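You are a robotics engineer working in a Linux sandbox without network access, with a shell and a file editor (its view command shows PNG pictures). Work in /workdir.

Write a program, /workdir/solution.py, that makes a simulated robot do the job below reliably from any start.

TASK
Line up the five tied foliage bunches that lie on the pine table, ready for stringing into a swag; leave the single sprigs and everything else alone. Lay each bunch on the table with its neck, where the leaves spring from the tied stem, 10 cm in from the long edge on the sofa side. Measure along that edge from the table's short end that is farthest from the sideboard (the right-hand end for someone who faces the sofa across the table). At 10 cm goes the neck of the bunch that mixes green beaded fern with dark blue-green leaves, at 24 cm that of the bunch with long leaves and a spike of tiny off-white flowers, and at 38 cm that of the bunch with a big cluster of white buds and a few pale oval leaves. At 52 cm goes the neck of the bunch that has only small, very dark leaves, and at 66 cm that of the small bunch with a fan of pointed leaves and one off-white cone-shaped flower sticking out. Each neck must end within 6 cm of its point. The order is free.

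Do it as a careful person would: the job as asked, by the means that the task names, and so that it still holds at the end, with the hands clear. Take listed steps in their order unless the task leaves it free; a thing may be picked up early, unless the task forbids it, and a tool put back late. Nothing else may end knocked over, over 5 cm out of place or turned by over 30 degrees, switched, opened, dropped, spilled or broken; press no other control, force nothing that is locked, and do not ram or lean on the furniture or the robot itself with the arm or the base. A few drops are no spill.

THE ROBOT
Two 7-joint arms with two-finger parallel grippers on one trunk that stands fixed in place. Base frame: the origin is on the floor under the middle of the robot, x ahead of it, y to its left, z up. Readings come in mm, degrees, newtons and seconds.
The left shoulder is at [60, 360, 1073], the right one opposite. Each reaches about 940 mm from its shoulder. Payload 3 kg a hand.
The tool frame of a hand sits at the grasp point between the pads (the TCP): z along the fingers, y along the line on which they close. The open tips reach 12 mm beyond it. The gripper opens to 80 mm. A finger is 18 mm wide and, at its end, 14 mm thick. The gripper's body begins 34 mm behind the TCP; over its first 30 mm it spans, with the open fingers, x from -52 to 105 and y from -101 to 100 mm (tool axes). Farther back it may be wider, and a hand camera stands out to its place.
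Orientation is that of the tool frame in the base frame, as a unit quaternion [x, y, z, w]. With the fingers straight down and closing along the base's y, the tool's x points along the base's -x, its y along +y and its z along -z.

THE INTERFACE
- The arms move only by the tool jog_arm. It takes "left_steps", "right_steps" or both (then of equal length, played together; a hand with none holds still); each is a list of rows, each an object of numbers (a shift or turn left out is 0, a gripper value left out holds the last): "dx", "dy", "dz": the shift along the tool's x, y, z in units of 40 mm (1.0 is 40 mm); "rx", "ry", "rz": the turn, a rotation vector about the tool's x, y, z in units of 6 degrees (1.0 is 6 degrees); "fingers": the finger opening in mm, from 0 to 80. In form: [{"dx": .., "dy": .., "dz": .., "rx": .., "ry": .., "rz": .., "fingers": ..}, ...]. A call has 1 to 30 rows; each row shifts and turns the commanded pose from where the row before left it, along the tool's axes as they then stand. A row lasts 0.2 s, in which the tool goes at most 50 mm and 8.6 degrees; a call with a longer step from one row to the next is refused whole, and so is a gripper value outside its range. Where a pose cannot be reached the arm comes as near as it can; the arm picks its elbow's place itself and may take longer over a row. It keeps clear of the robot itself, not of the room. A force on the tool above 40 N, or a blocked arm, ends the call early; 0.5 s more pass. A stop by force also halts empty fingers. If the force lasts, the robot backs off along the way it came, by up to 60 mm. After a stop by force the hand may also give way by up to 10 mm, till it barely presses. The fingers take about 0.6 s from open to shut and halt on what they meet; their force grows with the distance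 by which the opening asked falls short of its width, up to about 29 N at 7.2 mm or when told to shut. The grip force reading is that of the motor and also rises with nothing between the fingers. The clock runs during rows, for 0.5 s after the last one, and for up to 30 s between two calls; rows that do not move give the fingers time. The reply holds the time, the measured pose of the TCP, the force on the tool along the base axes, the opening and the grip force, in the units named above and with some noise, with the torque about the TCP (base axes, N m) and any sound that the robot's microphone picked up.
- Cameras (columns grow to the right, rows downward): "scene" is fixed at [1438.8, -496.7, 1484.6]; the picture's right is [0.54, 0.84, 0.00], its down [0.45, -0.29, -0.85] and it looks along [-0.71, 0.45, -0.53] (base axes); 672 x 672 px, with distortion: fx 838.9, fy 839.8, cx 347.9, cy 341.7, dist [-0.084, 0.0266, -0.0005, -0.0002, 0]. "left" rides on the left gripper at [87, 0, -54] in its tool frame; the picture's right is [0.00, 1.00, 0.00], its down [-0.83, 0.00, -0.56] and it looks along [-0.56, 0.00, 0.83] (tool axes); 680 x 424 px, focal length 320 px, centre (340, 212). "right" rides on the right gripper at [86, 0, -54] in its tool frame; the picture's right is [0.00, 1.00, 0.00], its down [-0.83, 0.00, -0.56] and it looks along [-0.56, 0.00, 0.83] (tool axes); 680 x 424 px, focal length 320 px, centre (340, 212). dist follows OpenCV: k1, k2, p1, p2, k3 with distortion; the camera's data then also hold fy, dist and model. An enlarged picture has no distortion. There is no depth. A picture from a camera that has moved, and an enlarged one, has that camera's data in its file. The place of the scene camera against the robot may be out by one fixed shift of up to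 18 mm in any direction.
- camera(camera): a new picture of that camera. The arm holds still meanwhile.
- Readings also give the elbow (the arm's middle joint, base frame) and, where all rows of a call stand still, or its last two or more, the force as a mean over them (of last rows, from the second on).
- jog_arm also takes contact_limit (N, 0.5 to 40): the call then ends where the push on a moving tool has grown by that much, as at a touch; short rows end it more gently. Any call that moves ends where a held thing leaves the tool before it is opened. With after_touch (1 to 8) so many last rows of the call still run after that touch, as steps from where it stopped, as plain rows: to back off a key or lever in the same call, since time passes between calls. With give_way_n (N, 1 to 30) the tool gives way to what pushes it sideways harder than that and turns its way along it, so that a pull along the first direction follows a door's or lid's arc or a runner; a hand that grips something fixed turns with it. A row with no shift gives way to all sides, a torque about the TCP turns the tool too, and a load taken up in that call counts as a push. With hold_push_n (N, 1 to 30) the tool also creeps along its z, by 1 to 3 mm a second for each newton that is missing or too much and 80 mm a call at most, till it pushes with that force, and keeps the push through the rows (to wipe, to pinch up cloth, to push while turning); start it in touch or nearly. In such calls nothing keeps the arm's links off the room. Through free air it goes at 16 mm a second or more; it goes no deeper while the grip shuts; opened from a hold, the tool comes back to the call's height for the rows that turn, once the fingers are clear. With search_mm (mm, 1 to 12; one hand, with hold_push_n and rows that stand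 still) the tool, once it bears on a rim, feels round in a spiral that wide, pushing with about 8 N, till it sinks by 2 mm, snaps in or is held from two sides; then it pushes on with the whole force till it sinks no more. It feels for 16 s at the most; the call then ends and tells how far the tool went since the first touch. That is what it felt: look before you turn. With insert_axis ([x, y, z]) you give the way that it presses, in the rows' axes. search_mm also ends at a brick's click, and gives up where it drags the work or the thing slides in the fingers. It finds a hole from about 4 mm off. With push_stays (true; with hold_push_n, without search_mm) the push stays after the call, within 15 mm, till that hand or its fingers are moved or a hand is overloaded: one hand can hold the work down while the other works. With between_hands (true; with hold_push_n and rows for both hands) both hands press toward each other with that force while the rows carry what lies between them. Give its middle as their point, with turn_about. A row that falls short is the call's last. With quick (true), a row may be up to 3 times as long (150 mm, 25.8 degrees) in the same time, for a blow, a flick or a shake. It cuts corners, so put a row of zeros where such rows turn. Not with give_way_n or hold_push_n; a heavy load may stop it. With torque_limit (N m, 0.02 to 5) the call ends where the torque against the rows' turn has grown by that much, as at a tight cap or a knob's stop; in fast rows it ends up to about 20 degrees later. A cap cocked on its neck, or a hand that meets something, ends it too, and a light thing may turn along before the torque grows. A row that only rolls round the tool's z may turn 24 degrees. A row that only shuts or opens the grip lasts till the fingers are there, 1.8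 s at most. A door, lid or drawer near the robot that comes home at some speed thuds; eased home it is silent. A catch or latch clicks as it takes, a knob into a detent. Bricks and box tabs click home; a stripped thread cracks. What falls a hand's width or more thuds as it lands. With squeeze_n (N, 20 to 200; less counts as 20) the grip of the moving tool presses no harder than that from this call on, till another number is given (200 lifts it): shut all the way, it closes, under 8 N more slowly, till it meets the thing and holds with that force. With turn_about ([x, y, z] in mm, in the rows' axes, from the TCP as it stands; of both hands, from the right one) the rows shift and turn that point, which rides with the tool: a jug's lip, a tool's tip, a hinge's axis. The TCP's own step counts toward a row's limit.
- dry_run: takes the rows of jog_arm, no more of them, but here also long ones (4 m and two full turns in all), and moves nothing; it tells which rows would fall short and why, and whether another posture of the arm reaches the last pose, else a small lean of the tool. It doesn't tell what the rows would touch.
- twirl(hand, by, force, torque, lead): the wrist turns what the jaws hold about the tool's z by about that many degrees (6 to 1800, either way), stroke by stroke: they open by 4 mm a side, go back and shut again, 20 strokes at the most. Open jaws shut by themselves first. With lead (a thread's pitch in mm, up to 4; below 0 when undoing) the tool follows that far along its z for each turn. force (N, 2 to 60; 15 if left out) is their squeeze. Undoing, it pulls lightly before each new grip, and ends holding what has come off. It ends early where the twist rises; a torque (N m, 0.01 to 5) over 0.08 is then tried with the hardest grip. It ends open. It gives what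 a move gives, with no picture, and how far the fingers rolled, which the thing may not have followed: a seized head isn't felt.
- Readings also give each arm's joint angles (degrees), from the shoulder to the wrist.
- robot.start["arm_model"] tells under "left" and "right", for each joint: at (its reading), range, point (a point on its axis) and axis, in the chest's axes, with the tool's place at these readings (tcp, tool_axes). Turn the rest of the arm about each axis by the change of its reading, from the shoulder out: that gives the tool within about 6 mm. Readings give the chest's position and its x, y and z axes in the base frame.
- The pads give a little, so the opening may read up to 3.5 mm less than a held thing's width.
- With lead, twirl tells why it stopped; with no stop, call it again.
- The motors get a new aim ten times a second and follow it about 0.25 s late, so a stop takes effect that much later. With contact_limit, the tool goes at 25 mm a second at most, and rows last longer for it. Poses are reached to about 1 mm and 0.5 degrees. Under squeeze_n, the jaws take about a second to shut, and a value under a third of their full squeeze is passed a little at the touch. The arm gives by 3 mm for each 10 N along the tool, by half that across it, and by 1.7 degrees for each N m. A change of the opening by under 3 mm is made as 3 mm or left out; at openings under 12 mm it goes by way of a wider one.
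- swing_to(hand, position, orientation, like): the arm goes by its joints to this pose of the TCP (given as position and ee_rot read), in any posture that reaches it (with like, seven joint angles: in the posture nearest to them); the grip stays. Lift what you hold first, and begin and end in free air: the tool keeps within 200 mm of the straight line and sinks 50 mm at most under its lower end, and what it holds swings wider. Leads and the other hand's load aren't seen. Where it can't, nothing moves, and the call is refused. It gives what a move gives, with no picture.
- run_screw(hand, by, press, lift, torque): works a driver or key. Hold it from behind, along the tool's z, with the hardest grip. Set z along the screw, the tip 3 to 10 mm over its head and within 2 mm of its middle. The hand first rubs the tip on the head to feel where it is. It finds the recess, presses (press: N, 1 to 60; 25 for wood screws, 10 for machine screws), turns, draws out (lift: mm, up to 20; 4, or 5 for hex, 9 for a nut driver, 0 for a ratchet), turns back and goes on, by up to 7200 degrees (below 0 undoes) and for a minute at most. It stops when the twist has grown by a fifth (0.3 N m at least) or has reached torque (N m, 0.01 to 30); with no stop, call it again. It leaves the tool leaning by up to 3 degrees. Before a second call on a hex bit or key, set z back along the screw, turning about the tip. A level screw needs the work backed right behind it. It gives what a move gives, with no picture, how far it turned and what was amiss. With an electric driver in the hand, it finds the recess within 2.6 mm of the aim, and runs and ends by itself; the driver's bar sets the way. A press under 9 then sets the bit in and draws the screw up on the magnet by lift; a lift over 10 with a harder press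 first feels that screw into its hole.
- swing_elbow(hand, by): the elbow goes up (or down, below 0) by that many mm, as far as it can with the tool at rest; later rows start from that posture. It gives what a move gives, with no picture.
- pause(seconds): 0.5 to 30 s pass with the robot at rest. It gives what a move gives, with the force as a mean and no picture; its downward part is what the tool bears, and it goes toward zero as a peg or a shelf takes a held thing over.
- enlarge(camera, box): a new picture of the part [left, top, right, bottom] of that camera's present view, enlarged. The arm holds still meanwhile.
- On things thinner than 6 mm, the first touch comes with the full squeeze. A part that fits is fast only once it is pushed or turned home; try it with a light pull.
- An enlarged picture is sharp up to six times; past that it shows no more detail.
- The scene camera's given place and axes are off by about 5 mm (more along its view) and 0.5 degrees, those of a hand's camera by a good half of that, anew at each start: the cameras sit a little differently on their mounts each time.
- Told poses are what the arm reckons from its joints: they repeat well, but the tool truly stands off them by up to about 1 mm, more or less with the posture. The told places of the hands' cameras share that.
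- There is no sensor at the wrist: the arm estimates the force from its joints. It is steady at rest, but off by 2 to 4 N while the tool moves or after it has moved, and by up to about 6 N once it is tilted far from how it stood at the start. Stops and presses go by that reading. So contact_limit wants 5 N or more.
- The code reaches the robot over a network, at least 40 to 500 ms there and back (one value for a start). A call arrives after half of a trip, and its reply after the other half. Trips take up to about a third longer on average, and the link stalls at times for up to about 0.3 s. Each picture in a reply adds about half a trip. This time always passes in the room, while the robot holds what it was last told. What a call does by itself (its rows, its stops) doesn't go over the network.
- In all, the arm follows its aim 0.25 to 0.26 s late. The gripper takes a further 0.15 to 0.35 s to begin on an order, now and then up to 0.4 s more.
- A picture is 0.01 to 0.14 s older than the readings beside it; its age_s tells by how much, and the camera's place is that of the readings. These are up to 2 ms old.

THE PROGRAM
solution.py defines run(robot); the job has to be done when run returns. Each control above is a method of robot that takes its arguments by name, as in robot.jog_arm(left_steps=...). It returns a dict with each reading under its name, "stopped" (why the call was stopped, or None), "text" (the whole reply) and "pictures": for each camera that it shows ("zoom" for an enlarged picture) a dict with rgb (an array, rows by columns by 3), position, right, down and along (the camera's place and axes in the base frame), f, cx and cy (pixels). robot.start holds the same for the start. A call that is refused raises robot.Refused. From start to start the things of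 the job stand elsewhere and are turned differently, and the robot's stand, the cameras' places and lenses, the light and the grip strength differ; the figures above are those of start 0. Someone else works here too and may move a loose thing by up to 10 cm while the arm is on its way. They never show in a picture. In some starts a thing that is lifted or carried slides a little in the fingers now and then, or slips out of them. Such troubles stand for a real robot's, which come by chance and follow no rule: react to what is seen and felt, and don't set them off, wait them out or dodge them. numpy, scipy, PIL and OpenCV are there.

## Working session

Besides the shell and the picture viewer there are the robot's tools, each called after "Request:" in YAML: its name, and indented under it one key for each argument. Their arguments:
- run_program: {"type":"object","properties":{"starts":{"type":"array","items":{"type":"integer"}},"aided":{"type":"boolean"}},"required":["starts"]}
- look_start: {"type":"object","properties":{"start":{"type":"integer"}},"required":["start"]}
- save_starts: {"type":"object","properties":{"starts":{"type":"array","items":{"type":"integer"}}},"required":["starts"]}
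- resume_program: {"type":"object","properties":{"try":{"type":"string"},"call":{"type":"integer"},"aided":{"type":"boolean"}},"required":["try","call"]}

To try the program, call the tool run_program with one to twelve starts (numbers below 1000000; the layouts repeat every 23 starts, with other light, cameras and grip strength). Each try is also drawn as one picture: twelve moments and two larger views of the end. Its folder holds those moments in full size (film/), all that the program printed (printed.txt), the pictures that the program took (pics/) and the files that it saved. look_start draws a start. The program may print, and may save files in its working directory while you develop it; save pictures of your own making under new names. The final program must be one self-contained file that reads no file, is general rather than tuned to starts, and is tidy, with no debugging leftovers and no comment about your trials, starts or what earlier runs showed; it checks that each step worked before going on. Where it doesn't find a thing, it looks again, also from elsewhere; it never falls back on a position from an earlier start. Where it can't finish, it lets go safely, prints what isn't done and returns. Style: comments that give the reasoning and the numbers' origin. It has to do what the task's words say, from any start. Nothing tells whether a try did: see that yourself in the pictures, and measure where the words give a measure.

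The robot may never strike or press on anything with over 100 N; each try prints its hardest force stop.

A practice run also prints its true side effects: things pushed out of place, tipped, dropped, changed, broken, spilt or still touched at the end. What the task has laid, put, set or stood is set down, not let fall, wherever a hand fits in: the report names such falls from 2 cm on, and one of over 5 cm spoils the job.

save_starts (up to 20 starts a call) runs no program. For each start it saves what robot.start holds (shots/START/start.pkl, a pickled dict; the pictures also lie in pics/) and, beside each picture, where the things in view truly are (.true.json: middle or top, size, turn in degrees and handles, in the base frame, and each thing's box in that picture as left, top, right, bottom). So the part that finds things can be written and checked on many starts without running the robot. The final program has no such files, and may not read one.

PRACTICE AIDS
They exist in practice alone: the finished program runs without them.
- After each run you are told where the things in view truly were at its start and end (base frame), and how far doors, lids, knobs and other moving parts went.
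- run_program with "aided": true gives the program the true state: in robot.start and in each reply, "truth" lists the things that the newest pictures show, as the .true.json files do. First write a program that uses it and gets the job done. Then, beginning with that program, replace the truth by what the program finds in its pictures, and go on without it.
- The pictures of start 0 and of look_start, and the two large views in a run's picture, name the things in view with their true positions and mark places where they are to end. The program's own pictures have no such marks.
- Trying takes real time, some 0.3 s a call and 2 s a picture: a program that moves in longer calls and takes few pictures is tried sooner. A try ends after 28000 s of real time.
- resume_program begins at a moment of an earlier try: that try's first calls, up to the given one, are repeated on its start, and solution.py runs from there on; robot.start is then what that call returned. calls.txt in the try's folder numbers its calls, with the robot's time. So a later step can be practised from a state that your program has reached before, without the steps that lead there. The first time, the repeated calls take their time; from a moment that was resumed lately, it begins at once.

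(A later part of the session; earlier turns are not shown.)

```bash
cd /workdir && ls && cat dev/parts/1_head.py && cat dev/parts/4_arm.py
```

```text
__pycache__
dev
pics
runs
shots
solution.py
start0
"""Line up five tied foliage bunches along the sofa edge of the pine table.

The program finds the table's corner with a hand camera and then repeats one cycle: survey
the table, recognise each bunch by its outline and colours, and make one move. A move carries
a bunch by its stem to its point, or prepares that: it clears leaves away from a stem, draws
a far bunch into reach, or sets a bunch down between the two arms. Since every cycle starts
from a new survey, a bunch that slipped or was shifted by someone is simply taken again, and
the last survey is the check of the whole job.

Lengths are in mm and angles in degrees. Table coordinates (u, v) start at the corner named in
the task: u runs along the sofa edge and v inward. In a bunch's own frame the neck is the
origin, x points into the leaves and y to their left.
"""
from collections import Counter, namedtuple
from functools import partial
from itertools import product

import cv2
import numpy as np
from scipy.spatial import cKDTree
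from scipy.spatial.transform import Rotation

# The task: necks 100 mm in from the edge, each within 60 mm of its point.
LINE_IN = 100
TOLERANCE = 60
SETTLED = 25        # A neck this near is left alone; that leaves over half for measuring error.
UPRIGHT = 90        # With the leaves pointing inward the five fit side by side, untouched.

# The gripper, from its description.
TIP_BEYOND = 12     # The fingertips reach this far past the TCP.
FINGER_WIDTH = 18
FINGER_THICKNESS = 14
FINGERTIP_EDGE = (7.5, 0, 10)   # Where the rounded tips end as the hand's camera sees them.
CAMERA_MOUNT = (87, 0, -54)
CAMERA_TILT = 34    # A tool pitched by this much looks straight down.
FINGER_ROW = 280    # Above this row of a hand's picture no finger shows.

OPENING = 24        # Twice the thickest tied stem, yet narrow enough for a crowded one.
SLIDE_IN = 4        # The fingers land this far behind the grip, so as to miss the wire loop.
CLOSE_UP = 42       # Fingertip height for the last look: just over the highest leaves (35).
CARRY = 45          # Clears the other bunches, and a bunch that slips falls under 50 mm.
HOVER = 120
TOUCH_FORCE = 7     # A little over the error of the force reading (5 N).
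MAX_MOVES = 40      # Five carries and a few preparations are needed; the rest is for mishaps.

# Colours as (brightness, greenness, blueness) against the pine; see colour_code. They are the
# means measured on the foliage: dark, teal, fern green and white.
LEAF_COLOURS = {'d': (-0.95, 0.42, 0.28), 't': (-0.15, 0.58, 0.27),
                'f': (-0.20, 0.42, 0.08), 'w': (0.00, 0.28, 0.25)}
COLOUR_SPREAD = (0.30, 0.07, 0.08)
CELL = 5            # One letter of a bunch's drawing.
LEAF_TOP = 30
LEAF_HEIGHT = 13    # The level at which foliage is mapped: its mean height.


class Trouble(Exception):
    """A step did not work out. The next survey shows how things stand."""


# ---------------------------------------------------------------- geometry

def wrap(angle):
    return (angle + 180) % 360 - 180


def turn(angle):
    cos, sin = np.cos(np.radians(angle)), np.sin(np.radians(angle))
    return np.array([[cos, -sin], [sin, cos]])


def bearing(vector):
    return np.degrees(np.arctan2(vector[1], vector[0]))


def grid(low, high, step):
    """Points that fill a rectangle, as rows (y) by columns (x) by 2."""
    return np.dstack(np.meshgrid(*(np.arange(a, b + step / 2, step) for a, b in zip(low, high))))


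def patch(low, high, step=4):
    return grid(low, high, step).reshape(-1, 2)


class Crowd:
    """Points on the table that something else should keep away from."""

    def __init__(self, *groups):
        self.tree = cKDTree(np.vstack([[[1e5, 1e5]], *groups]))

    def gaps(self, points):
        return self.tree.query(points)[0]

    def hits(self, points, margin):
        return int(np.isfinite(self.tree.query(points, distance_upper_bound=margin)[0]).sum())


class Pose(namedtuple('Pose', 'neck heading side')):
    """How a bunch lies. Side is 1 as drawn below, and -1 when it has rolled over."""

    def place(self, points):
        """Table coordinates of points given in the bunch's own frame."""
        return self.neck + (np.asarray(points, float) * [1, self.side]) @ turn(self.heading).T


class Table:
    def __init__(self, corner, angle, top):
        self.corner, self.angle, self.top = corner, angle, top

    def point(self, uv, height=0.0):
        """Base coordinates of table points, at a height above the top."""
        xy = self.corner + np.asarray(uv, float) @ turn(self.angle).T
        return np.concatenate([xy, np.full(xy.shape[:-1] + (1,), self.top + height)], axis=-1)

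    def coordinates(self, position):
        return (position[:2] - self.corner) @ turn(self.angle)


# ---------------------------------------------------------------- the five bunches

# Points that are looked up in layers of evidence, and the weight of each.
Pattern = namedtuple('Pattern', 'points layers weights')
# A tied stem: its length behind the neck, its width at the neck, the height of its axis.
Stem = namedtuple('Stem', 'length width height')
# The wire loop on a stem: the place of its middle, and its radius along the stem.
Loop = namedtuple('Loop', 'x y height radius')


class Bunch:
    """What one bunch looks like, and how it is held.

    All is measured on pictures of the bunch from above. goal: u of its point. height: how high
    its leaves stand on average. grip: how far behind the neck the pads are just clear of the
    wire loop, which would spoil the hold. pinch: how thick the stem is there. drawing: the
    leaves, one letter of LEAF_COLOURS for each CELL, with '=' at the neck.
    """

    def __init__(self, name, goal, height, grip, pinch, stem, loop, drawing):
        self.name, self.goal, self.height = name, np.array([goal, LINE_IN], float), height
        self.grip, self.pinch, self.stem, self.loop = grip, pinch, stem, loop
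        self.foliage = self.read_drawing(drawing.split())
        self.leaves = self.foliage.points[self.foliage.layers < len(LEAF_COLOURS)]
        self.body = np.vstack([self.leaves, patch((-stem.length, 0), (0, 0), CELL)])
        # What the two open fingers cover as they land and slide in.
        reach = np.array([FINGER_WIDTH / 2, OPENING / 2 + FINGER_THICKNESS])
        self.finger_room = patch(-reach - [grip + SLIDE_IN, 0], reach - [grip, 0])

    @staticmethod
    def read_drawing(lines):
        """The leaves, each on the layer of its colour, and a rim of bare table round them."""
        bare, pad = len(LEAF_COLOURS), 3
        kinds = np.full((len(lines) + 2 * pad, max(map(len, lines)) + 2 * pad), bare)
        for row, line in enumerate(lines):
            for col, letter in enumerate(line):
                if letter in LEAF_COLOURS:
                    kinds[row + pad, col + pad] = list(LEAF_COLOURS).index(letter)
        leafy = (kinds < bare).astype(np.uint8)
        rows, cols = np.nonzero(cv2.dilate(leafy, np.ones((5, 5))))
        neck_row = next(row for row, line in enumerate(lines) if line[0] == '=')
        points = np.column_stack([cols - pad, neck_row + pad - rows]) * float(CELL)
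        # The rim counts for little, since in a heap a neighbour lies there.
        weights = np.where(leafy[rows, cols], 1.0, 0.3) / leafy.sum()
        return Pattern(points, kinds[rows, cols], weights)

    def goal_pose(self, side=1):
        return Pose(self.goal, UPRIGHT, side)


# ---------------------------------------------------------------- moving

def tool_rotation(yaw, pitch):
    """Fingers down, the camera looking toward yaw, and the hand leaning that way by pitch."""
    return Rotation.from_euler('ZY', [yaw, 180 + pitch], degrees=True)


def tip_drop(pitch):
    """How far the lowest edge of a fingertip lies under the TCP."""
    return turn(pitch)[:, 0] @ [TIP_BEYOND, FINGER_WIDTH / 2]


class Arm:
    # From the arm model: the wrist lies 207 mm behind the TCP and 88 mm off the tool's axis, and
    # a straight arm spans 718 mm to it. The last joint turns about 155 degrees either way from
    # its middle. Strain starts at the first figure of a pair and is 1 at the second.
    WRIST_BACK, WRIST_OFF = 207, 88
    STRETCH = (660, 705)
    TWIST = (100, 145)

    def __init__(self, robot, side):
        self.robot, self.side, self.sign = robot, side, 1 if side == 'left' else -1
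        self.shoulder = np.array([60, 360 * self.sign, 1073])
        self.camera_shift = None        # Along the picture's right and down, once measured.
        self.yaw = 0.0                  # Counted on past 180, as the wrist winds up.
        self.tangled = False            # It has fallen short, so a joint may be at its end.
        self.rest = np.array([380, 560 * self.sign, 1050])      # High up at the robot's side.
        self.note(robot.start)

    def note(self, reply):
        self.position = np.array(reply[self.side + '_position'], float)
        self.rotation = Rotation.from_quat(reply[self.side + '_ee_rot'])
        axes = self.rotation.as_matrix()
        self.yaw += wrap(bearing(axes[:2, 1]) - 90 - self.yaw)
        self.pitch = np.degrees(np.arctan2(axes[2, 0], -axes[2, 2]))
        self.opening = reply[self.side + '_grip_width']
        self.stopped = reply['stopped']

    def easy_yaw(self, position):
        """The yaw at which the last joint is in the middle of its range."""
        return bearing(position - self.shoulder) - 45 * self.sign

    def wound(self, position, yaw):
        """The turn of that yaw which lies within the last joint's range."""
        return self.easy_yaw(position) + wrap(yaw - self.easy_yaw(position))

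    def most_lean(self, position):
        """Near the shoulder the forearm is steep, and a leaning hand would come into line with
        it, where the wrist flips over. This keeps 30 degrees between them at table height."""
        return max(0, (np.linalg.norm((position - self.shoulder)[:2]) - 500) / 9)

    def strain(self, position, yaw, pitch):
        """0 for an easy pose, 1 at the limit of what the arm surely reaches, more beyond."""
        lean = turn(pitch)[:, 0]
        back = np.append(lean[1] * turn(yaw)[:, 0], lean[0])
        span = self.shoulder - position - self.WRIST_BACK * back
        along = span @ back
        stretch = np.hypot(np.linalg.norm(span - along * back) - self.WRIST_OFF, along)
        twist = abs(wrap(yaw - self.easy_yaw(position)))
        return max(0, *((value - easy) / (limit - easy) for value, (easy, limit)
                        in ((stretch, self.STRETCH), (twist, self.TWIST))))

    def glide(self, position, yaw, pitch, step, fingers=None, **options):
        """Go straight from the measured pose, by step mm and 7 degrees a row at most."""
        way = position - self.position
        skew = (tool_rotation(self.yaw, self.pitch).inv() * self.rotation).as_rotvec()
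        angle = np.hypot(yaw - self.yaw, pitch - self.pitch) + np.degrees(np.linalg.norm(skew))
        count = int(np.ceil(max(1, np.linalg.norm(way) / step, angle / 7)))
        rows, before = [], self.rotation
        for *angles, rest in np.linspace((self.yaw, self.pitch, 1), (yaw, pitch, 0), count + 1)[1:]:
            after = tool_rotation(*angles) * Rotation.from_rotvec(rest * skew)
            values = [*before.inv().apply(way / count) / 40,
                      *(before.inv() * after).as_rotvec(degrees=True) / 6]
            rows.append(dict(zip(('dx', 'dy', 'dz', 'rx', 'ry', 'rz'), map(float, values))))
            before = after
        if fingers is not None:
            rows[0]['fingers'] = fingers
        for first in range(0, count, 30):
            self.note(self.robot.jog_arm(**{self.side + '_steps': rows[first:first + 30]},
                                         **options))
            if self.stopped:
                break

    def move(self, position, yaw=None, pitch=None, fingers=None, step=45):
        """A move that is meant to meet nothing."""
        yaw, pitch = self.yaw if yaw is None else yaw, self.pitch if pitch is None else pitch
        for _ in range(2):      # The arm may lag at the end of a long, fast move.
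            self.glide(position, yaw, pitch, step, fingers)
            if self.stopped:
                raise Trouble(self.stopped)
            if np.linalg.norm(position - self.position) < 3 and abs(yaw - self.yaw) < 3:
                return
        self.tangled = True
        raise Trouble(f'the {self.side} arm fell short of its aim')

    def feel(self, position, step=2.5, force=TOUCH_FORCE):
        """A slow move that ends where it meets something. Tells whether it did."""
        self.glide(position, self.yaw, self.pitch, step, contact_limit=force)
        return bool(self.stopped)

    def set_fingers(self, opening):
        self.note(self.robot.jog_arm(**{self.side + '_steps': [{'fingers': float(opening)}]}))

    def look(self, box=None):
        """A picture, or an enlarged part of one, with the camera's place corrected."""
        if box is None:
            picture = dict(self.robot.camera(camera=self.side)['pictures'][self.side])
        else:
            picture = dict(self.robot.enlarge(camera=self.side, box=box)['pictures']['zoom'])
        if self.camera_shift is not None:
            axes = np.array([picture['right'], picture['down']])
            picture['position'] = picture['position'] + self.camera_shift @ axes
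        return picture

    def aim_camera(self, position, yaw, pitch):
        """Bring the camera to a place, or as near to it as the arm reaches with ease."""
        position = position - tool_rotation(yaw, pitch).apply(CAMERA_MOUNT)
        inward = np.append(turn(bearing(self.shoulder - position))[:, 0], 0)
        places = [position + back * inward for back in range(0, 300, 20)]
        position = min(places, key=lambda place: max(0.8, self.strain(place, yaw, pitch)))
        self.move(position, self.wound(position, yaw), pitch, fingers=80)

    def park(self):
        """Wait out of the other arm's way and view; a tangled arm regains its first posture."""
        if self.tangled:
            self.tangled = False
            self.note(self.robot.swing_to(
                hand=self.side, position=self.rest.tolist(),
                orientation=tool_rotation(0, 0).as_quat().tolist(),
                like=[float(angle) for angle in self.robot.start[self.side + '_joint angles']]))
            self.yaw = wrap(self.yaw)
        elif np.linalg.norm(self.rest - self.position) > 20:
            self.move(self.rest, 0, 0)
```

```bash
cd /workdir && cat dev/parts/5_plan.py
```

```text
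# ---------------------------------------------------------------- choosing a move

# A way to hold a stem: the fingers close across it, with the camera behind the stem (flip 0) or
# over the leaves (flip 180). A lean gains about 2.5 mm of reach a degree, but it lowers the back
# of the hand; so a steep one is for the flipped hold, whose back is away from the leaves.
Hold = namedtuple('Hold', 'arm flip pitch')
HAND_BACK = patch((-70, -100), (-30, 100), 20)      # From the grip: the part that comes so low.
Carry = namedtuple('Carry', 'bunch hold target')
Sweep = namedtuple('Sweep', 'bunch hold start end')
Drag = namedtuple('Drag', 'bunch hold start end')


class Planner:
    """Chooses the next move from one survey. Costs are in rough, common units of nuisance."""

    def __init__(self, table, survey, arms, arm_in_use, tried):
        """tried counts the earlier moves, by (bunch, kind of move) and by (bunch, hold)."""
        self.table, self.poses, self.arm_in_use, self.tried = table, survey.poses, arm_in_use, tried
        self.arms, self.litter = arms, Crowd(survey.litter)
        self.holds = [Hold(arm, flip, pitch) for arm in arms for flip in (0, 180)
                      for pitch in range(0, 31 if flip else 13, 6)]
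        self.bodies = {bunch: pose.place(bunch.body) for bunch, pose in self.poses.items()}
        self.others = {bunch: Crowd(*(body for other, body in self.bodies.items()
                                      if other is not bunch)) for bunch in self.poses}
        self.waiting = [bunch for bunch in self.poses if not self.in_place(bunch)]

    def in_place(self, bunch):
        pose = self.poses[bunch]
        miss = np.linalg.norm(pose.neck - bunch.goal)
        if self.tried[bunch, Carry] >= 4:       # Stop fussing once it is safely within bounds.
            return miss < TOLERANCE - 20
        return miss < SETTLED and abs(wrap(pose.heading - UPRIGHT)) < 40

    def next_move(self):
        """The best move now, or None if nothing helps."""
        on_top = [bunch for bunch in self.waiting if not self.buried(bunch)]
        ready = [bunch for bunch in self.waiting if self.ready(bunch)]
        top_ready = [bunch for bunch in on_top if bunch in ready]
        top_stuck = [bunch for bunch in on_top if bunch not in ready]
        # From the surest kind of move to the last resort.
        for moves, bunches in ((self.carries_home, top_ready), (self.sweeps, top_stuck),
                               (self.carries_home, ready), (self.carries_aside, top_ready),
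                               (self.drags, top_stuck), (self.carries_aside, ready),
                               (partial(self.carries_home, overlap=np.inf), self.waiting)):
            options = [option for bunch in bunches for option in moves(bunch)]
            if options:
                return min(options, key=lambda option: option[0])[1]
        return None

    def buried(self, bunch):
        """Where two bunches overlap, the one with the higher leaves lies on top and goes first.

        If that one gets nowhere in several moves, the other has its turn.
        """
        def rank(one):
            return sum(self.tried[one, kind] for kind in (Carry, Sweep, Drag)) // 5, -one.height

        here = Crowd(self.bodies[bunch], self.poses[bunch].place(bunch.finger_room))
        return any(rank(other) < rank(bunch) and here.hits(self.bodies[other], CELL) > 2
                   for other in self.waiting)

    def strain(self, bunch, hold, pose):
        position = self.table.point(pose.place([-bunch.grip, 0]), tip_drop(hold.pitch))
        if hold.pitch > hold.arm.most_lean(position):
            return np.inf
        return hold.arm.strain(position, self.table.angle + pose.heading + hold.flip, hold.pitch)

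    def least_strain(self, bunch, pose):
        return min(self.strain(bunch, hold, pose) for hold in self.holds)

    def crowding(self, bunch, pose):
        """How many points of the fingers' room other bunches take up."""
        return self.others[bunch].hits(pose.place(bunch.finger_room), CELL)

    def littered(self, bunch, pose):
        """Twine within the fingers' room would be pinched with the stem and carried off."""
        return self.litter.hits(pose.place(bunch.finger_room), 3)

    def ready(self, bunch):
        """Whether the stem can be taken as it lies.

        The survey can't tell a leaf just inside the fingers' room from one just outside. So
        each clearing move earns the bunch a try, and the fingers' landing decides.
        """
        pose = self.poses[bunch]
        cleared = self.tried[bunch, Sweep] + self.tried[bunch, Drag] > self.tried[bunch, Carry]
        return (self.least_strain(bunch, pose) <= 1 and not self.littered(bunch, pose)
                and self.crowding(bunch, pose) <= (30 if cleared else 3))

    def hold_cost(self, bunch, hold):
        """Rather stay with the same arm, upright, and vary what has been tried before."""
        return (3 * (hold.arm is not self.arm_in_use) + hold.flip / 180 + hold.pitch / 6
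                + 2 * self.tried[bunch, hold])

    def carry_costs(self, bunch, start, target):
        """(cost, hold) for each hold that gets the bunch from one pose to the other."""
        middle = bunch.leaves.mean(axis=0)
        for hold in self.holds:
            strains = [self.strain(bunch, hold, pose) for pose in (start, target)]
            if max(strains) > 1:
                continue
            first, last = (hold.arm.wound(self.table.point(pose.place([-bunch.grip, 0])),
                                          self.table.angle + pose.heading + hold.flip)
                           for pose in (start, target))
            # A bunch that slips on the way has to land on the table.
            if all(Pose(start.neck + t * (target.neck - start.neck),
                        start.heading + t * (last - first), start.side).place(middle).min() > 15
                   for t in np.linspace(0.2, 0.8, 4)):
                cost = 2 * sum(strains) + abs(last - first) / 90 + self.hold_cost(bunch, hold)
                for pose in (start, target) if hold.pitch > 12 else ():
                    cost += self.others[bunch].hits(pose.place(HAND_BACK - [bunch.grip, 0]), 10)
                yield cost, hold

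    def later_goals(self, bunch):
        """The room that the other waiting bunches will need."""
        return Crowd(*(other.goal_pose(self.poses[other].side).place(other.body)
                       for other in self.waiting if other is not bunch))

    def carries_home(self, bunch, overlap=3):
        """Carries to the bunch's point that lay at most so many of its cells on other bunches."""
        start, later = self.poses[bunch], self.later_goals(bunch)
        stems = Crowd(*(self.poses[other].place(other.finger_room)
                        for other in self.waiting if other is not bunch))
        for lean, shift in product(range(-20, 21, 10), ((0, 0), (12, 0), (-12, 0), (0, -12))):
            target = Pose(bunch.goal + shift, UPRIGHT + lean, start.side)
            body = target.place(bunch.body)
            hits = (self.others[bunch].hits(body, CELL) + stems.hits(body, 2 * CELL)
                    + 5 * self.crowding(bunch, target))
            if hits <= overlap:
                untidy = abs(lean) / 4 + np.hypot(*shift) / 3 + hits + later.hits(body, CELL) / 3
                for cost, hold in self.carry_costs(bunch, start, target):
                    yield untidy + cost, Carry(bunch, hold, target)

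    def carries_aside(self, bunch):
        """Carries to a free spot, for the other arm to take over or to make way for a bunch."""
        start, later = self.poses[bunch], self.later_goals(bunch)
        goal = bunch.goal_pose(start.side)
        in_the_way = (later.hits(self.bodies[bunch], CELL)
                      + self.others[bunch].hits(self.bodies[bunch], CELL) > 2)
        if not in_the_way and any(self.carry_costs(bunch, start, goal)):
            return
        spots = []
        for neck, heading in product(patch((100, 100), (700, 380), 40), range(0, 181, 45)):
            spot = Pose(neck, heading, start.side)
            body = spot.place(bunch.body)
            room = np.vstack([body, spot.place(bunch.finger_room * [1, 1.5])])
            if room.min() > 20 and not self.others[bunch].hits(room, 15):
                spots.append((later.hits(body, CELL) / 10 + self.litter.hits(room, 8) / 3
                              + np.linalg.norm(neck - bunch.goal) / 40, spot))
        for awkward, spot in sorted(spots, key=lambda item: item[0]):
            onward = [cost for cost, _ in self.carry_costs(bunch, spot, goal)]
            for cost, hold in self.carry_costs(bunch, start, spot) if onward else ():
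                yield awkward + cost + min(onward), Carry(bunch, hold, spot)

    def sweeps(self, bunch):
        """Shut fingers land behind the stem's tip and push the neighbour's leaves aside."""
        pose = self.poses[bunch]
        # Sweeping gets two chances for each drag.
        if not self.crowding(bunch, pose) or self.tried[bunch, Sweep] > 1 + 2 * self.tried[bunch, Drag]:
            return
        fingers = patch((-FINGER_WIDTH / 2, -FINGER_THICKNESS), (FINGER_WIDTH / 2, FINGER_THICKNESS))
        behind = -(bunch.stem.length + FINGER_WIDTH / 2 + 7)       # 7: the survey's error.
        for free_side, hold in product((1, -1), self.holds):
            # The stroke ends with the fingers' far face 10 mm beyond the room that a grasp needs.
            start, end = np.array([behind, 30 * free_side]), np.array([behind, -22 * free_side])
            stroke = pose.place(np.vstack([fingers + point for point in np.linspace(start, end, 3)]))
            strain = self.strain(bunch, hold, pose._replace(neck=pose.place([behind + bunch.grip, 0])))
            if (strain < 0.8 and not self.others[bunch].hits(pose.place(fingers + start), CELL)
                    and self.others[bunch].hits(stroke, CELL) and not self.litter.hits(stroke, 3)):
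                yield (2 * strain + self.hold_cost(bunch, hold),
                       Sweep(bunch, hold, pose.place(start), pose.place(end)))

    def drags(self, bunch):
        """Shut fingers press lightly on the leaves and slide the bunch to a better place."""
        if self.tried[bunch, Drag] >= 6:
            return
        pose, middle = self.poses[bunch], bunch.leaves.mean(axis=0)
        # Press where the leaves are dense, as near the middle as the arm gets. A lean of 30
        # degrees toward the shoulder adds some 80 mm of reach.
        dense = cKDTree(bunch.leaves).query_ball_point(bunch.leaves, 16, return_length=True) > 33
        presses = []
        for point, arm, skew in product(bunch.leaves[dense][::3], self.arms, (-20, 0, 20)):
            position = self.table.point(pose.place(point), LEAF_TOP + TIP_BEYOND)
            yaw, pitch = bearing(arm.shoulder - position) + skew, min(30, arm.most_lean(position))
            strain = arm.strain(position, yaw, pitch)
            if strain <= 1 and self.others[bunch].gaps(pose.place(point)) > 20:
                hold = Hold(arm, yaw - self.table.angle - pose.heading, pitch)
                presses.append((np.linalg.norm(point - middle) / 15 + 2 * strain, hold, point))
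        if not presses:
            return
        _, hold, point = min(presses, key=lambda press: press[0])
        start = pose.place(point)
        yaw = self.table.angle + pose.heading + hold.flip
        for direction, length in product(range(0, 360, 15), (50, 75, 100)):
            way = length * turn(direction)[:, 0]
            # The leaves slip a little under the fingers and follow about three quarters of it.
            after = pose._replace(neck=pose.neck + 0.75 * way)
            swept = Crowd(*(self.bodies[bunch] + t * way for t in (0.25, 0.5, 0.75, 1)))
            end = self.table.point(start + way, LEAF_TOP + TIP_BEYOND)
            reach = hold.arm.strain(end, yaw, hold.pitch)
            if reach <= 1.1 and after.place(middle).min() > 60 and after.neck.min() > 30:
                strain = self.least_strain(bunch, after)
                yield (length / 50 + 5 * strain + 20 * max(0, strain - 0.7)
                       + self.crowding(bunch, after) / 3 + self.littered(bunch, after)
                       + swept.hits(self.litter.tree.data, 8)
                       + self.others[bunch].hits(after.place(bunch.body), 10) / 5,
                       Drag(bunch, hold, start, start + way))
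```

```bash
cd /workdir && cat dev/parts/6_job.py
```

```text
# ---------------------------------------------------------------- the job

class Job:
    # Camera places in front of the robot from which to look down for the table's corner.
    OVERVIEWS = ((480, 120, 1180), (480, -10, 1180), (400, 250, 1180), (400, -120, 1180))
    # Where on the table the camera stands for a survey. From the first place, 440 mm up, four
    # enlarged parts cover the whole line and all that lies in reach behind it.
    STATIONS = ((370, 100), (560, 180), (180, 180))
    STEM_FOUND = 0.55       # A stem scores 0.65 to 1 in its close-up, anything else under 0.5.

    def __init__(self, robot):
        self.robot = robot
        self.arms = [Arm(robot, 'left'), Arm(robot, 'right')]
        self.table = self.survey = None
        self.sightings = []
        self.tried = Counter()
        self.setbacks = 0       # Moves that have failed in a row.
        self.holding = False

    # -- getting about

    def height(self):
        """Of the fingertips above the table."""
        return self.arm.position[2] - tip_drop(self.arm.pitch) - self.table.top

    def above(self, uv, height):
        """The TCP's position with the fingertips at this height over a table point."""
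        return self.table.point(uv, height + tip_drop(self.arm.pitch))

    def straight_to(self, height):
        return self.arm.position + [0, 0, height - self.height()]

    def rise(self):
        """Straight up, and slowly while the fingers are still among leaves."""
        if self.table is None:
            return
        for height, step in ((CLOSE_UP, 15), (HOVER, 40)):
            if self.height() < height - 5:
                self.arm.glide(self.straight_to(height), self.arm.yaw, self.arm.pitch, step)

    def use(self, arm):
        """Only one arm is over the table at a time."""
        self.rise()
        for other in self.arms:
            if other is not arm:
                other.park()
        self.arm = arm

    def approach(self, hold, heading, uv, height, fingers):
        """Come down from above to a height that is still clear of all leaves."""
        self.use(hold.arm)
        position = self.table.point(uv, HOVER + tip_drop(hold.pitch))
        yaw = self.arm.wound(position, self.table.angle + heading + hold.flip)
        self.arm.move(position, yaw, hold.pitch, fingers)
        self.arm.move(self.above(uv, height), step=30)

    # -- looking

    def find_table(self):
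        self.use(self.arm)
        for place in self.OVERVIEWS:
            try:
                self.arm.aim_camera(np.array(place), 0, CAMERA_TILT)
                picture = self.arm.look()
                sighting = sight_corner(picture)
            except Trouble:
                continue
            if sighting is not None:
                self.sightings.append((picture['position'], *sighting))
                for earlier in self.sightings[:-1]:
                    self.table = triangulate_table([earlier, self.sightings[-1]])
                    if self.table is not None:
                        self.sightings = [earlier, self.sightings[-1]]
                        return
        raise Trouble("the table's corner was not found")

    def look_round(self):
        """Survey the table: from further places if a bunch is missing or moves keep failing."""
        self.rise()
        pictures = []
        for count in range(len(self.STATIONS)):
            station = self.STATIONS[(self.setbacks // 2 + count) % len(self.STATIONS)]
            for pitch in (0, 25):       # The far half, then the near half.
                self.arm.aim_camera(self.table.point(station, 440), self.table.angle + 90, pitch)
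                pictures += [self.arm.look([left, 0, left + 450, FINGER_ROW]) for left in (230, 0)]
            self.survey = Survey(self.table, pictures)
            if len(self.survey.poses) == len(BUNCHES):
                return

    def calibrate(self, arm):
        """Touch a bare spot for the table's height, and check the camera on the fingertips.

        A grasp has to be right to about 3 mm, which the camera's told place alone is not.
        """
        things = Crowd(self.survey.litter,
                       *(pose.place(bunch.body) for bunch, pose in self.survey.poses.items()))

        def merit(uv):
            position = self.table.point(uv)
            return min(things.gaps(uv), 110) - 100 * arm.strain(position, arm.easy_yaw(position), 0)

        spots = sorted(patch((100, 80), (660, 440), 40), key=merit, reverse=True)
        spot = spots[2 * self.tried[arm] % 10]
        self.tried[arm] += 1
        heading = arm.easy_yaw(self.table.point(spot)) - self.table.angle
        # The height from two pictures may be out by 15 mm.
        self.approach(Hold(arm, 0, 0), heading, spot, 55, OPENING)
        if not arm.feel(self.above(spot, -20)) or self.height() > 20:
            raise Trouble('the fingers did not meet the table where it should be')
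        top = self.table.top + self.height()
        arm.move(self.straight_to(self.height() + 15))
        picture = arm.look()
        seen = fingertip_pixel(picture)
        if seen is None:
            raise Trouble('the spot for the touch was not bare')
        *told, depth = project(picture, arm.position + arm.rotation.apply(FINGERTIP_EDGE))
        arm.camera_shift = (told - seen) * depth / picture['f']
        corner = np.mean([eye + ray * (eye[2] - top) for eye, ray, _ in self.sightings], axis=0)
        self.table = Table(corner[:2], self.table.angle, top)

    # -- the three moves

    def grasp(self, bunch, hold):
        """Take the stem just behind the wire loop, with the fingertips down on the table."""
        pose = self.survey.poses[bunch]
        self.approach(hold, pose.heading, pose.place([-bunch.grip - SLIDE_IN, 0]), CLOSE_UP, OPENING)
        arm = self.arm
        score, seen = fit_stem(self.table, arm.look(), bunch, pose)
        if score > self.STEM_FOUND:
            pose = seen
        elif self.tried[bunch, 'unseen'] < 3:       # After that it is hidden, not gone.
            self.tried[bunch, 'unseen'] += 1
            raise Trouble('its stem is not where the survey showed it')
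        yaw = arm.yaw + wrap(self.table.angle + pose.heading + hold.flip - arm.yaw)
        # A finger that lands on the loop stops 2 to 4 mm high; then try again farther back.
        for back in (bunch.grip, bunch.grip + SLIDE_IN):
            landing = pose.place([-back - SLIDE_IN, 0])
            arm.move(self.straight_to(CLOSE_UP))
            arm.move(self.above(landing, CLOSE_UP), yaw)
            arm.feel(self.above(landing, -2.5))
            if self.height() < 1.6:
                break
        else:
            raise Trouble('the fingers landed on something')
        # Pads that press on the table jam as they close, so slide in a little above it.
        level = max(self.height(), 0) + 0.5
        arm.glide(self.straight_to(level), yaw, hold.pitch, 2)
        arm.glide(self.above(pose.place([-back, 0]), level), yaw, hold.pitch, 2)
        self.holding = True
        arm.set_fingers(0)
        # The pads give, so a stem may read thinner; a loop or leaves add 5 mm or more.
        if not 0.4 * bunch.pinch < arm.opening < bunch.pinch + 4:
            raise Trouble(f'the fingers closed to {arm.opening:.0f} mm, not on the bare stem')
        return pose._replace(neck=pose.place([bunch.grip - back, 0]))

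    def set_down(self):
        """Lower what the hand holds until it rests, and only then open."""
        if self.arm.opening > 1:
            for _ in range(2):      # Drooping leaves may meet the table first.
                if self.height() > 3:
                    self.arm.feel(self.straight_to(0.5), step=4)
        # Open no wider than needed, so as not to push twine or leaves about.
        self.arm.set_fingers(min(self.arm.opening + 12, 80))
        self.holding = False

    def carry(self, bunch, hold, target):
        pose = self.grasp(bunch, hold)
        arm = self.arm
        site = target.place([-bunch.grip, 0])
        yaw = arm.wound(self.table.point(site), self.table.angle + target.heading + hold.flip)
        arm.move(self.straight_to(CARRY), step=9)
        arm.move(self.above(site, CARRY), yaw, step=30)
        if arm.opening < 0.4 * bunch.pinch:
            raise Trouble('it slipped out of the fingers')
        self.set_down()
        # Back away from the loop before rising, or a finger could hook it.
        away = self.above(target.place([-bunch.grip - SLIDE_IN, 0]), self.height() + 0.5)
        arm.glide(away, arm.yaw, arm.pitch, 4)

    def sweep(self, bunch, hold, start, end):
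        self.approach(hold, self.survey.poses[bunch].heading, start, CLOSE_UP, 0)
        # 3 mm over the table the fingers catch every leaf, yet pass over twine.
        self.arm.feel(self.above(start, 3), step=4)
        if self.height() > 7:
            raise Trouble('the fingers landed on something')
        self.arm.feel(self.above(end, 3), step=5)
        # Ease off the leaves, so that they don't ride up with the fingers.
        ease = self.above(start, 3) - self.arm.position
        self.arm.feel(self.arm.position + ease * 5 / max(np.linalg.norm(ease), 5), step=5)

    def drag(self, bunch, hold, start, end):
        self.approach(hold, self.survey.poses[bunch].heading, start, CLOSE_UP + 10, 0)
        if not self.arm.feel(self.above(start, 2), step=3):
            raise Trouble('the fingers met no leaves')
        # One more millimetre presses with about 3 N: enough for the leaves to follow.
        self.arm.glide(self.above(end, self.height() - 1), self.arm.yaw, self.arm.pitch, 8)

    # -- putting it together

    def work(self):
        self.find_table()
        actions = {Carry: self.carry, Sweep: self.sweep, Drag: self.drag}
        for _ in range(MAX_MOVES):
            try:
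                self.look_round()
                move = Planner(self.table, self.survey, self.arms, self.arm, self.tried).next_move()
                if move is None:
                    return
                if move.hold.arm.camera_shift is None:
                    self.calibrate(move.hold.arm)
                    continue
                print(f'{type(move).__name__}: {move.bunch.name}, {move.hold.arm.side} arm')
                self.tried.update([(move.bunch, type(move)), (move.bunch, move.hold)])
                actions[type(move)](*move)
                self.setbacks = 0
            except (Trouble, self.robot.Refused) as trouble:
                print(f'  That did not work: {trouble}')
                self.setbacks += 1
                self.let_go()
        self.look_round()

    def let_go(self):
        if self.holding:
            self.set_down()
        self.rise()
        if self.arm.tangled:
            self.arm.park()

    def report(self):
        poses = self.survey.poses if self.survey else {}
        for bunch in BUNCHES:
            if bunch not in poses:
                print(f'NOT DONE: the {bunch.name} was not found')
                continue
            miss = np.linalg.norm(poses[bunch].neck - bunch.goal)
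            verdict = 'Done' if miss < TOLERANCE else 'NOT DONE'
            print(f'{verdict}: the neck of the {bunch.name} is {miss:.0f} mm from its point')


def run(robot):
    job = Job(robot)
    try:
        job.work()
    except (Trouble, robot.Refused) as trouble:
        print(f'Stopped: {trouble}')
    finally:
        job.let_go()
    job.report()
```

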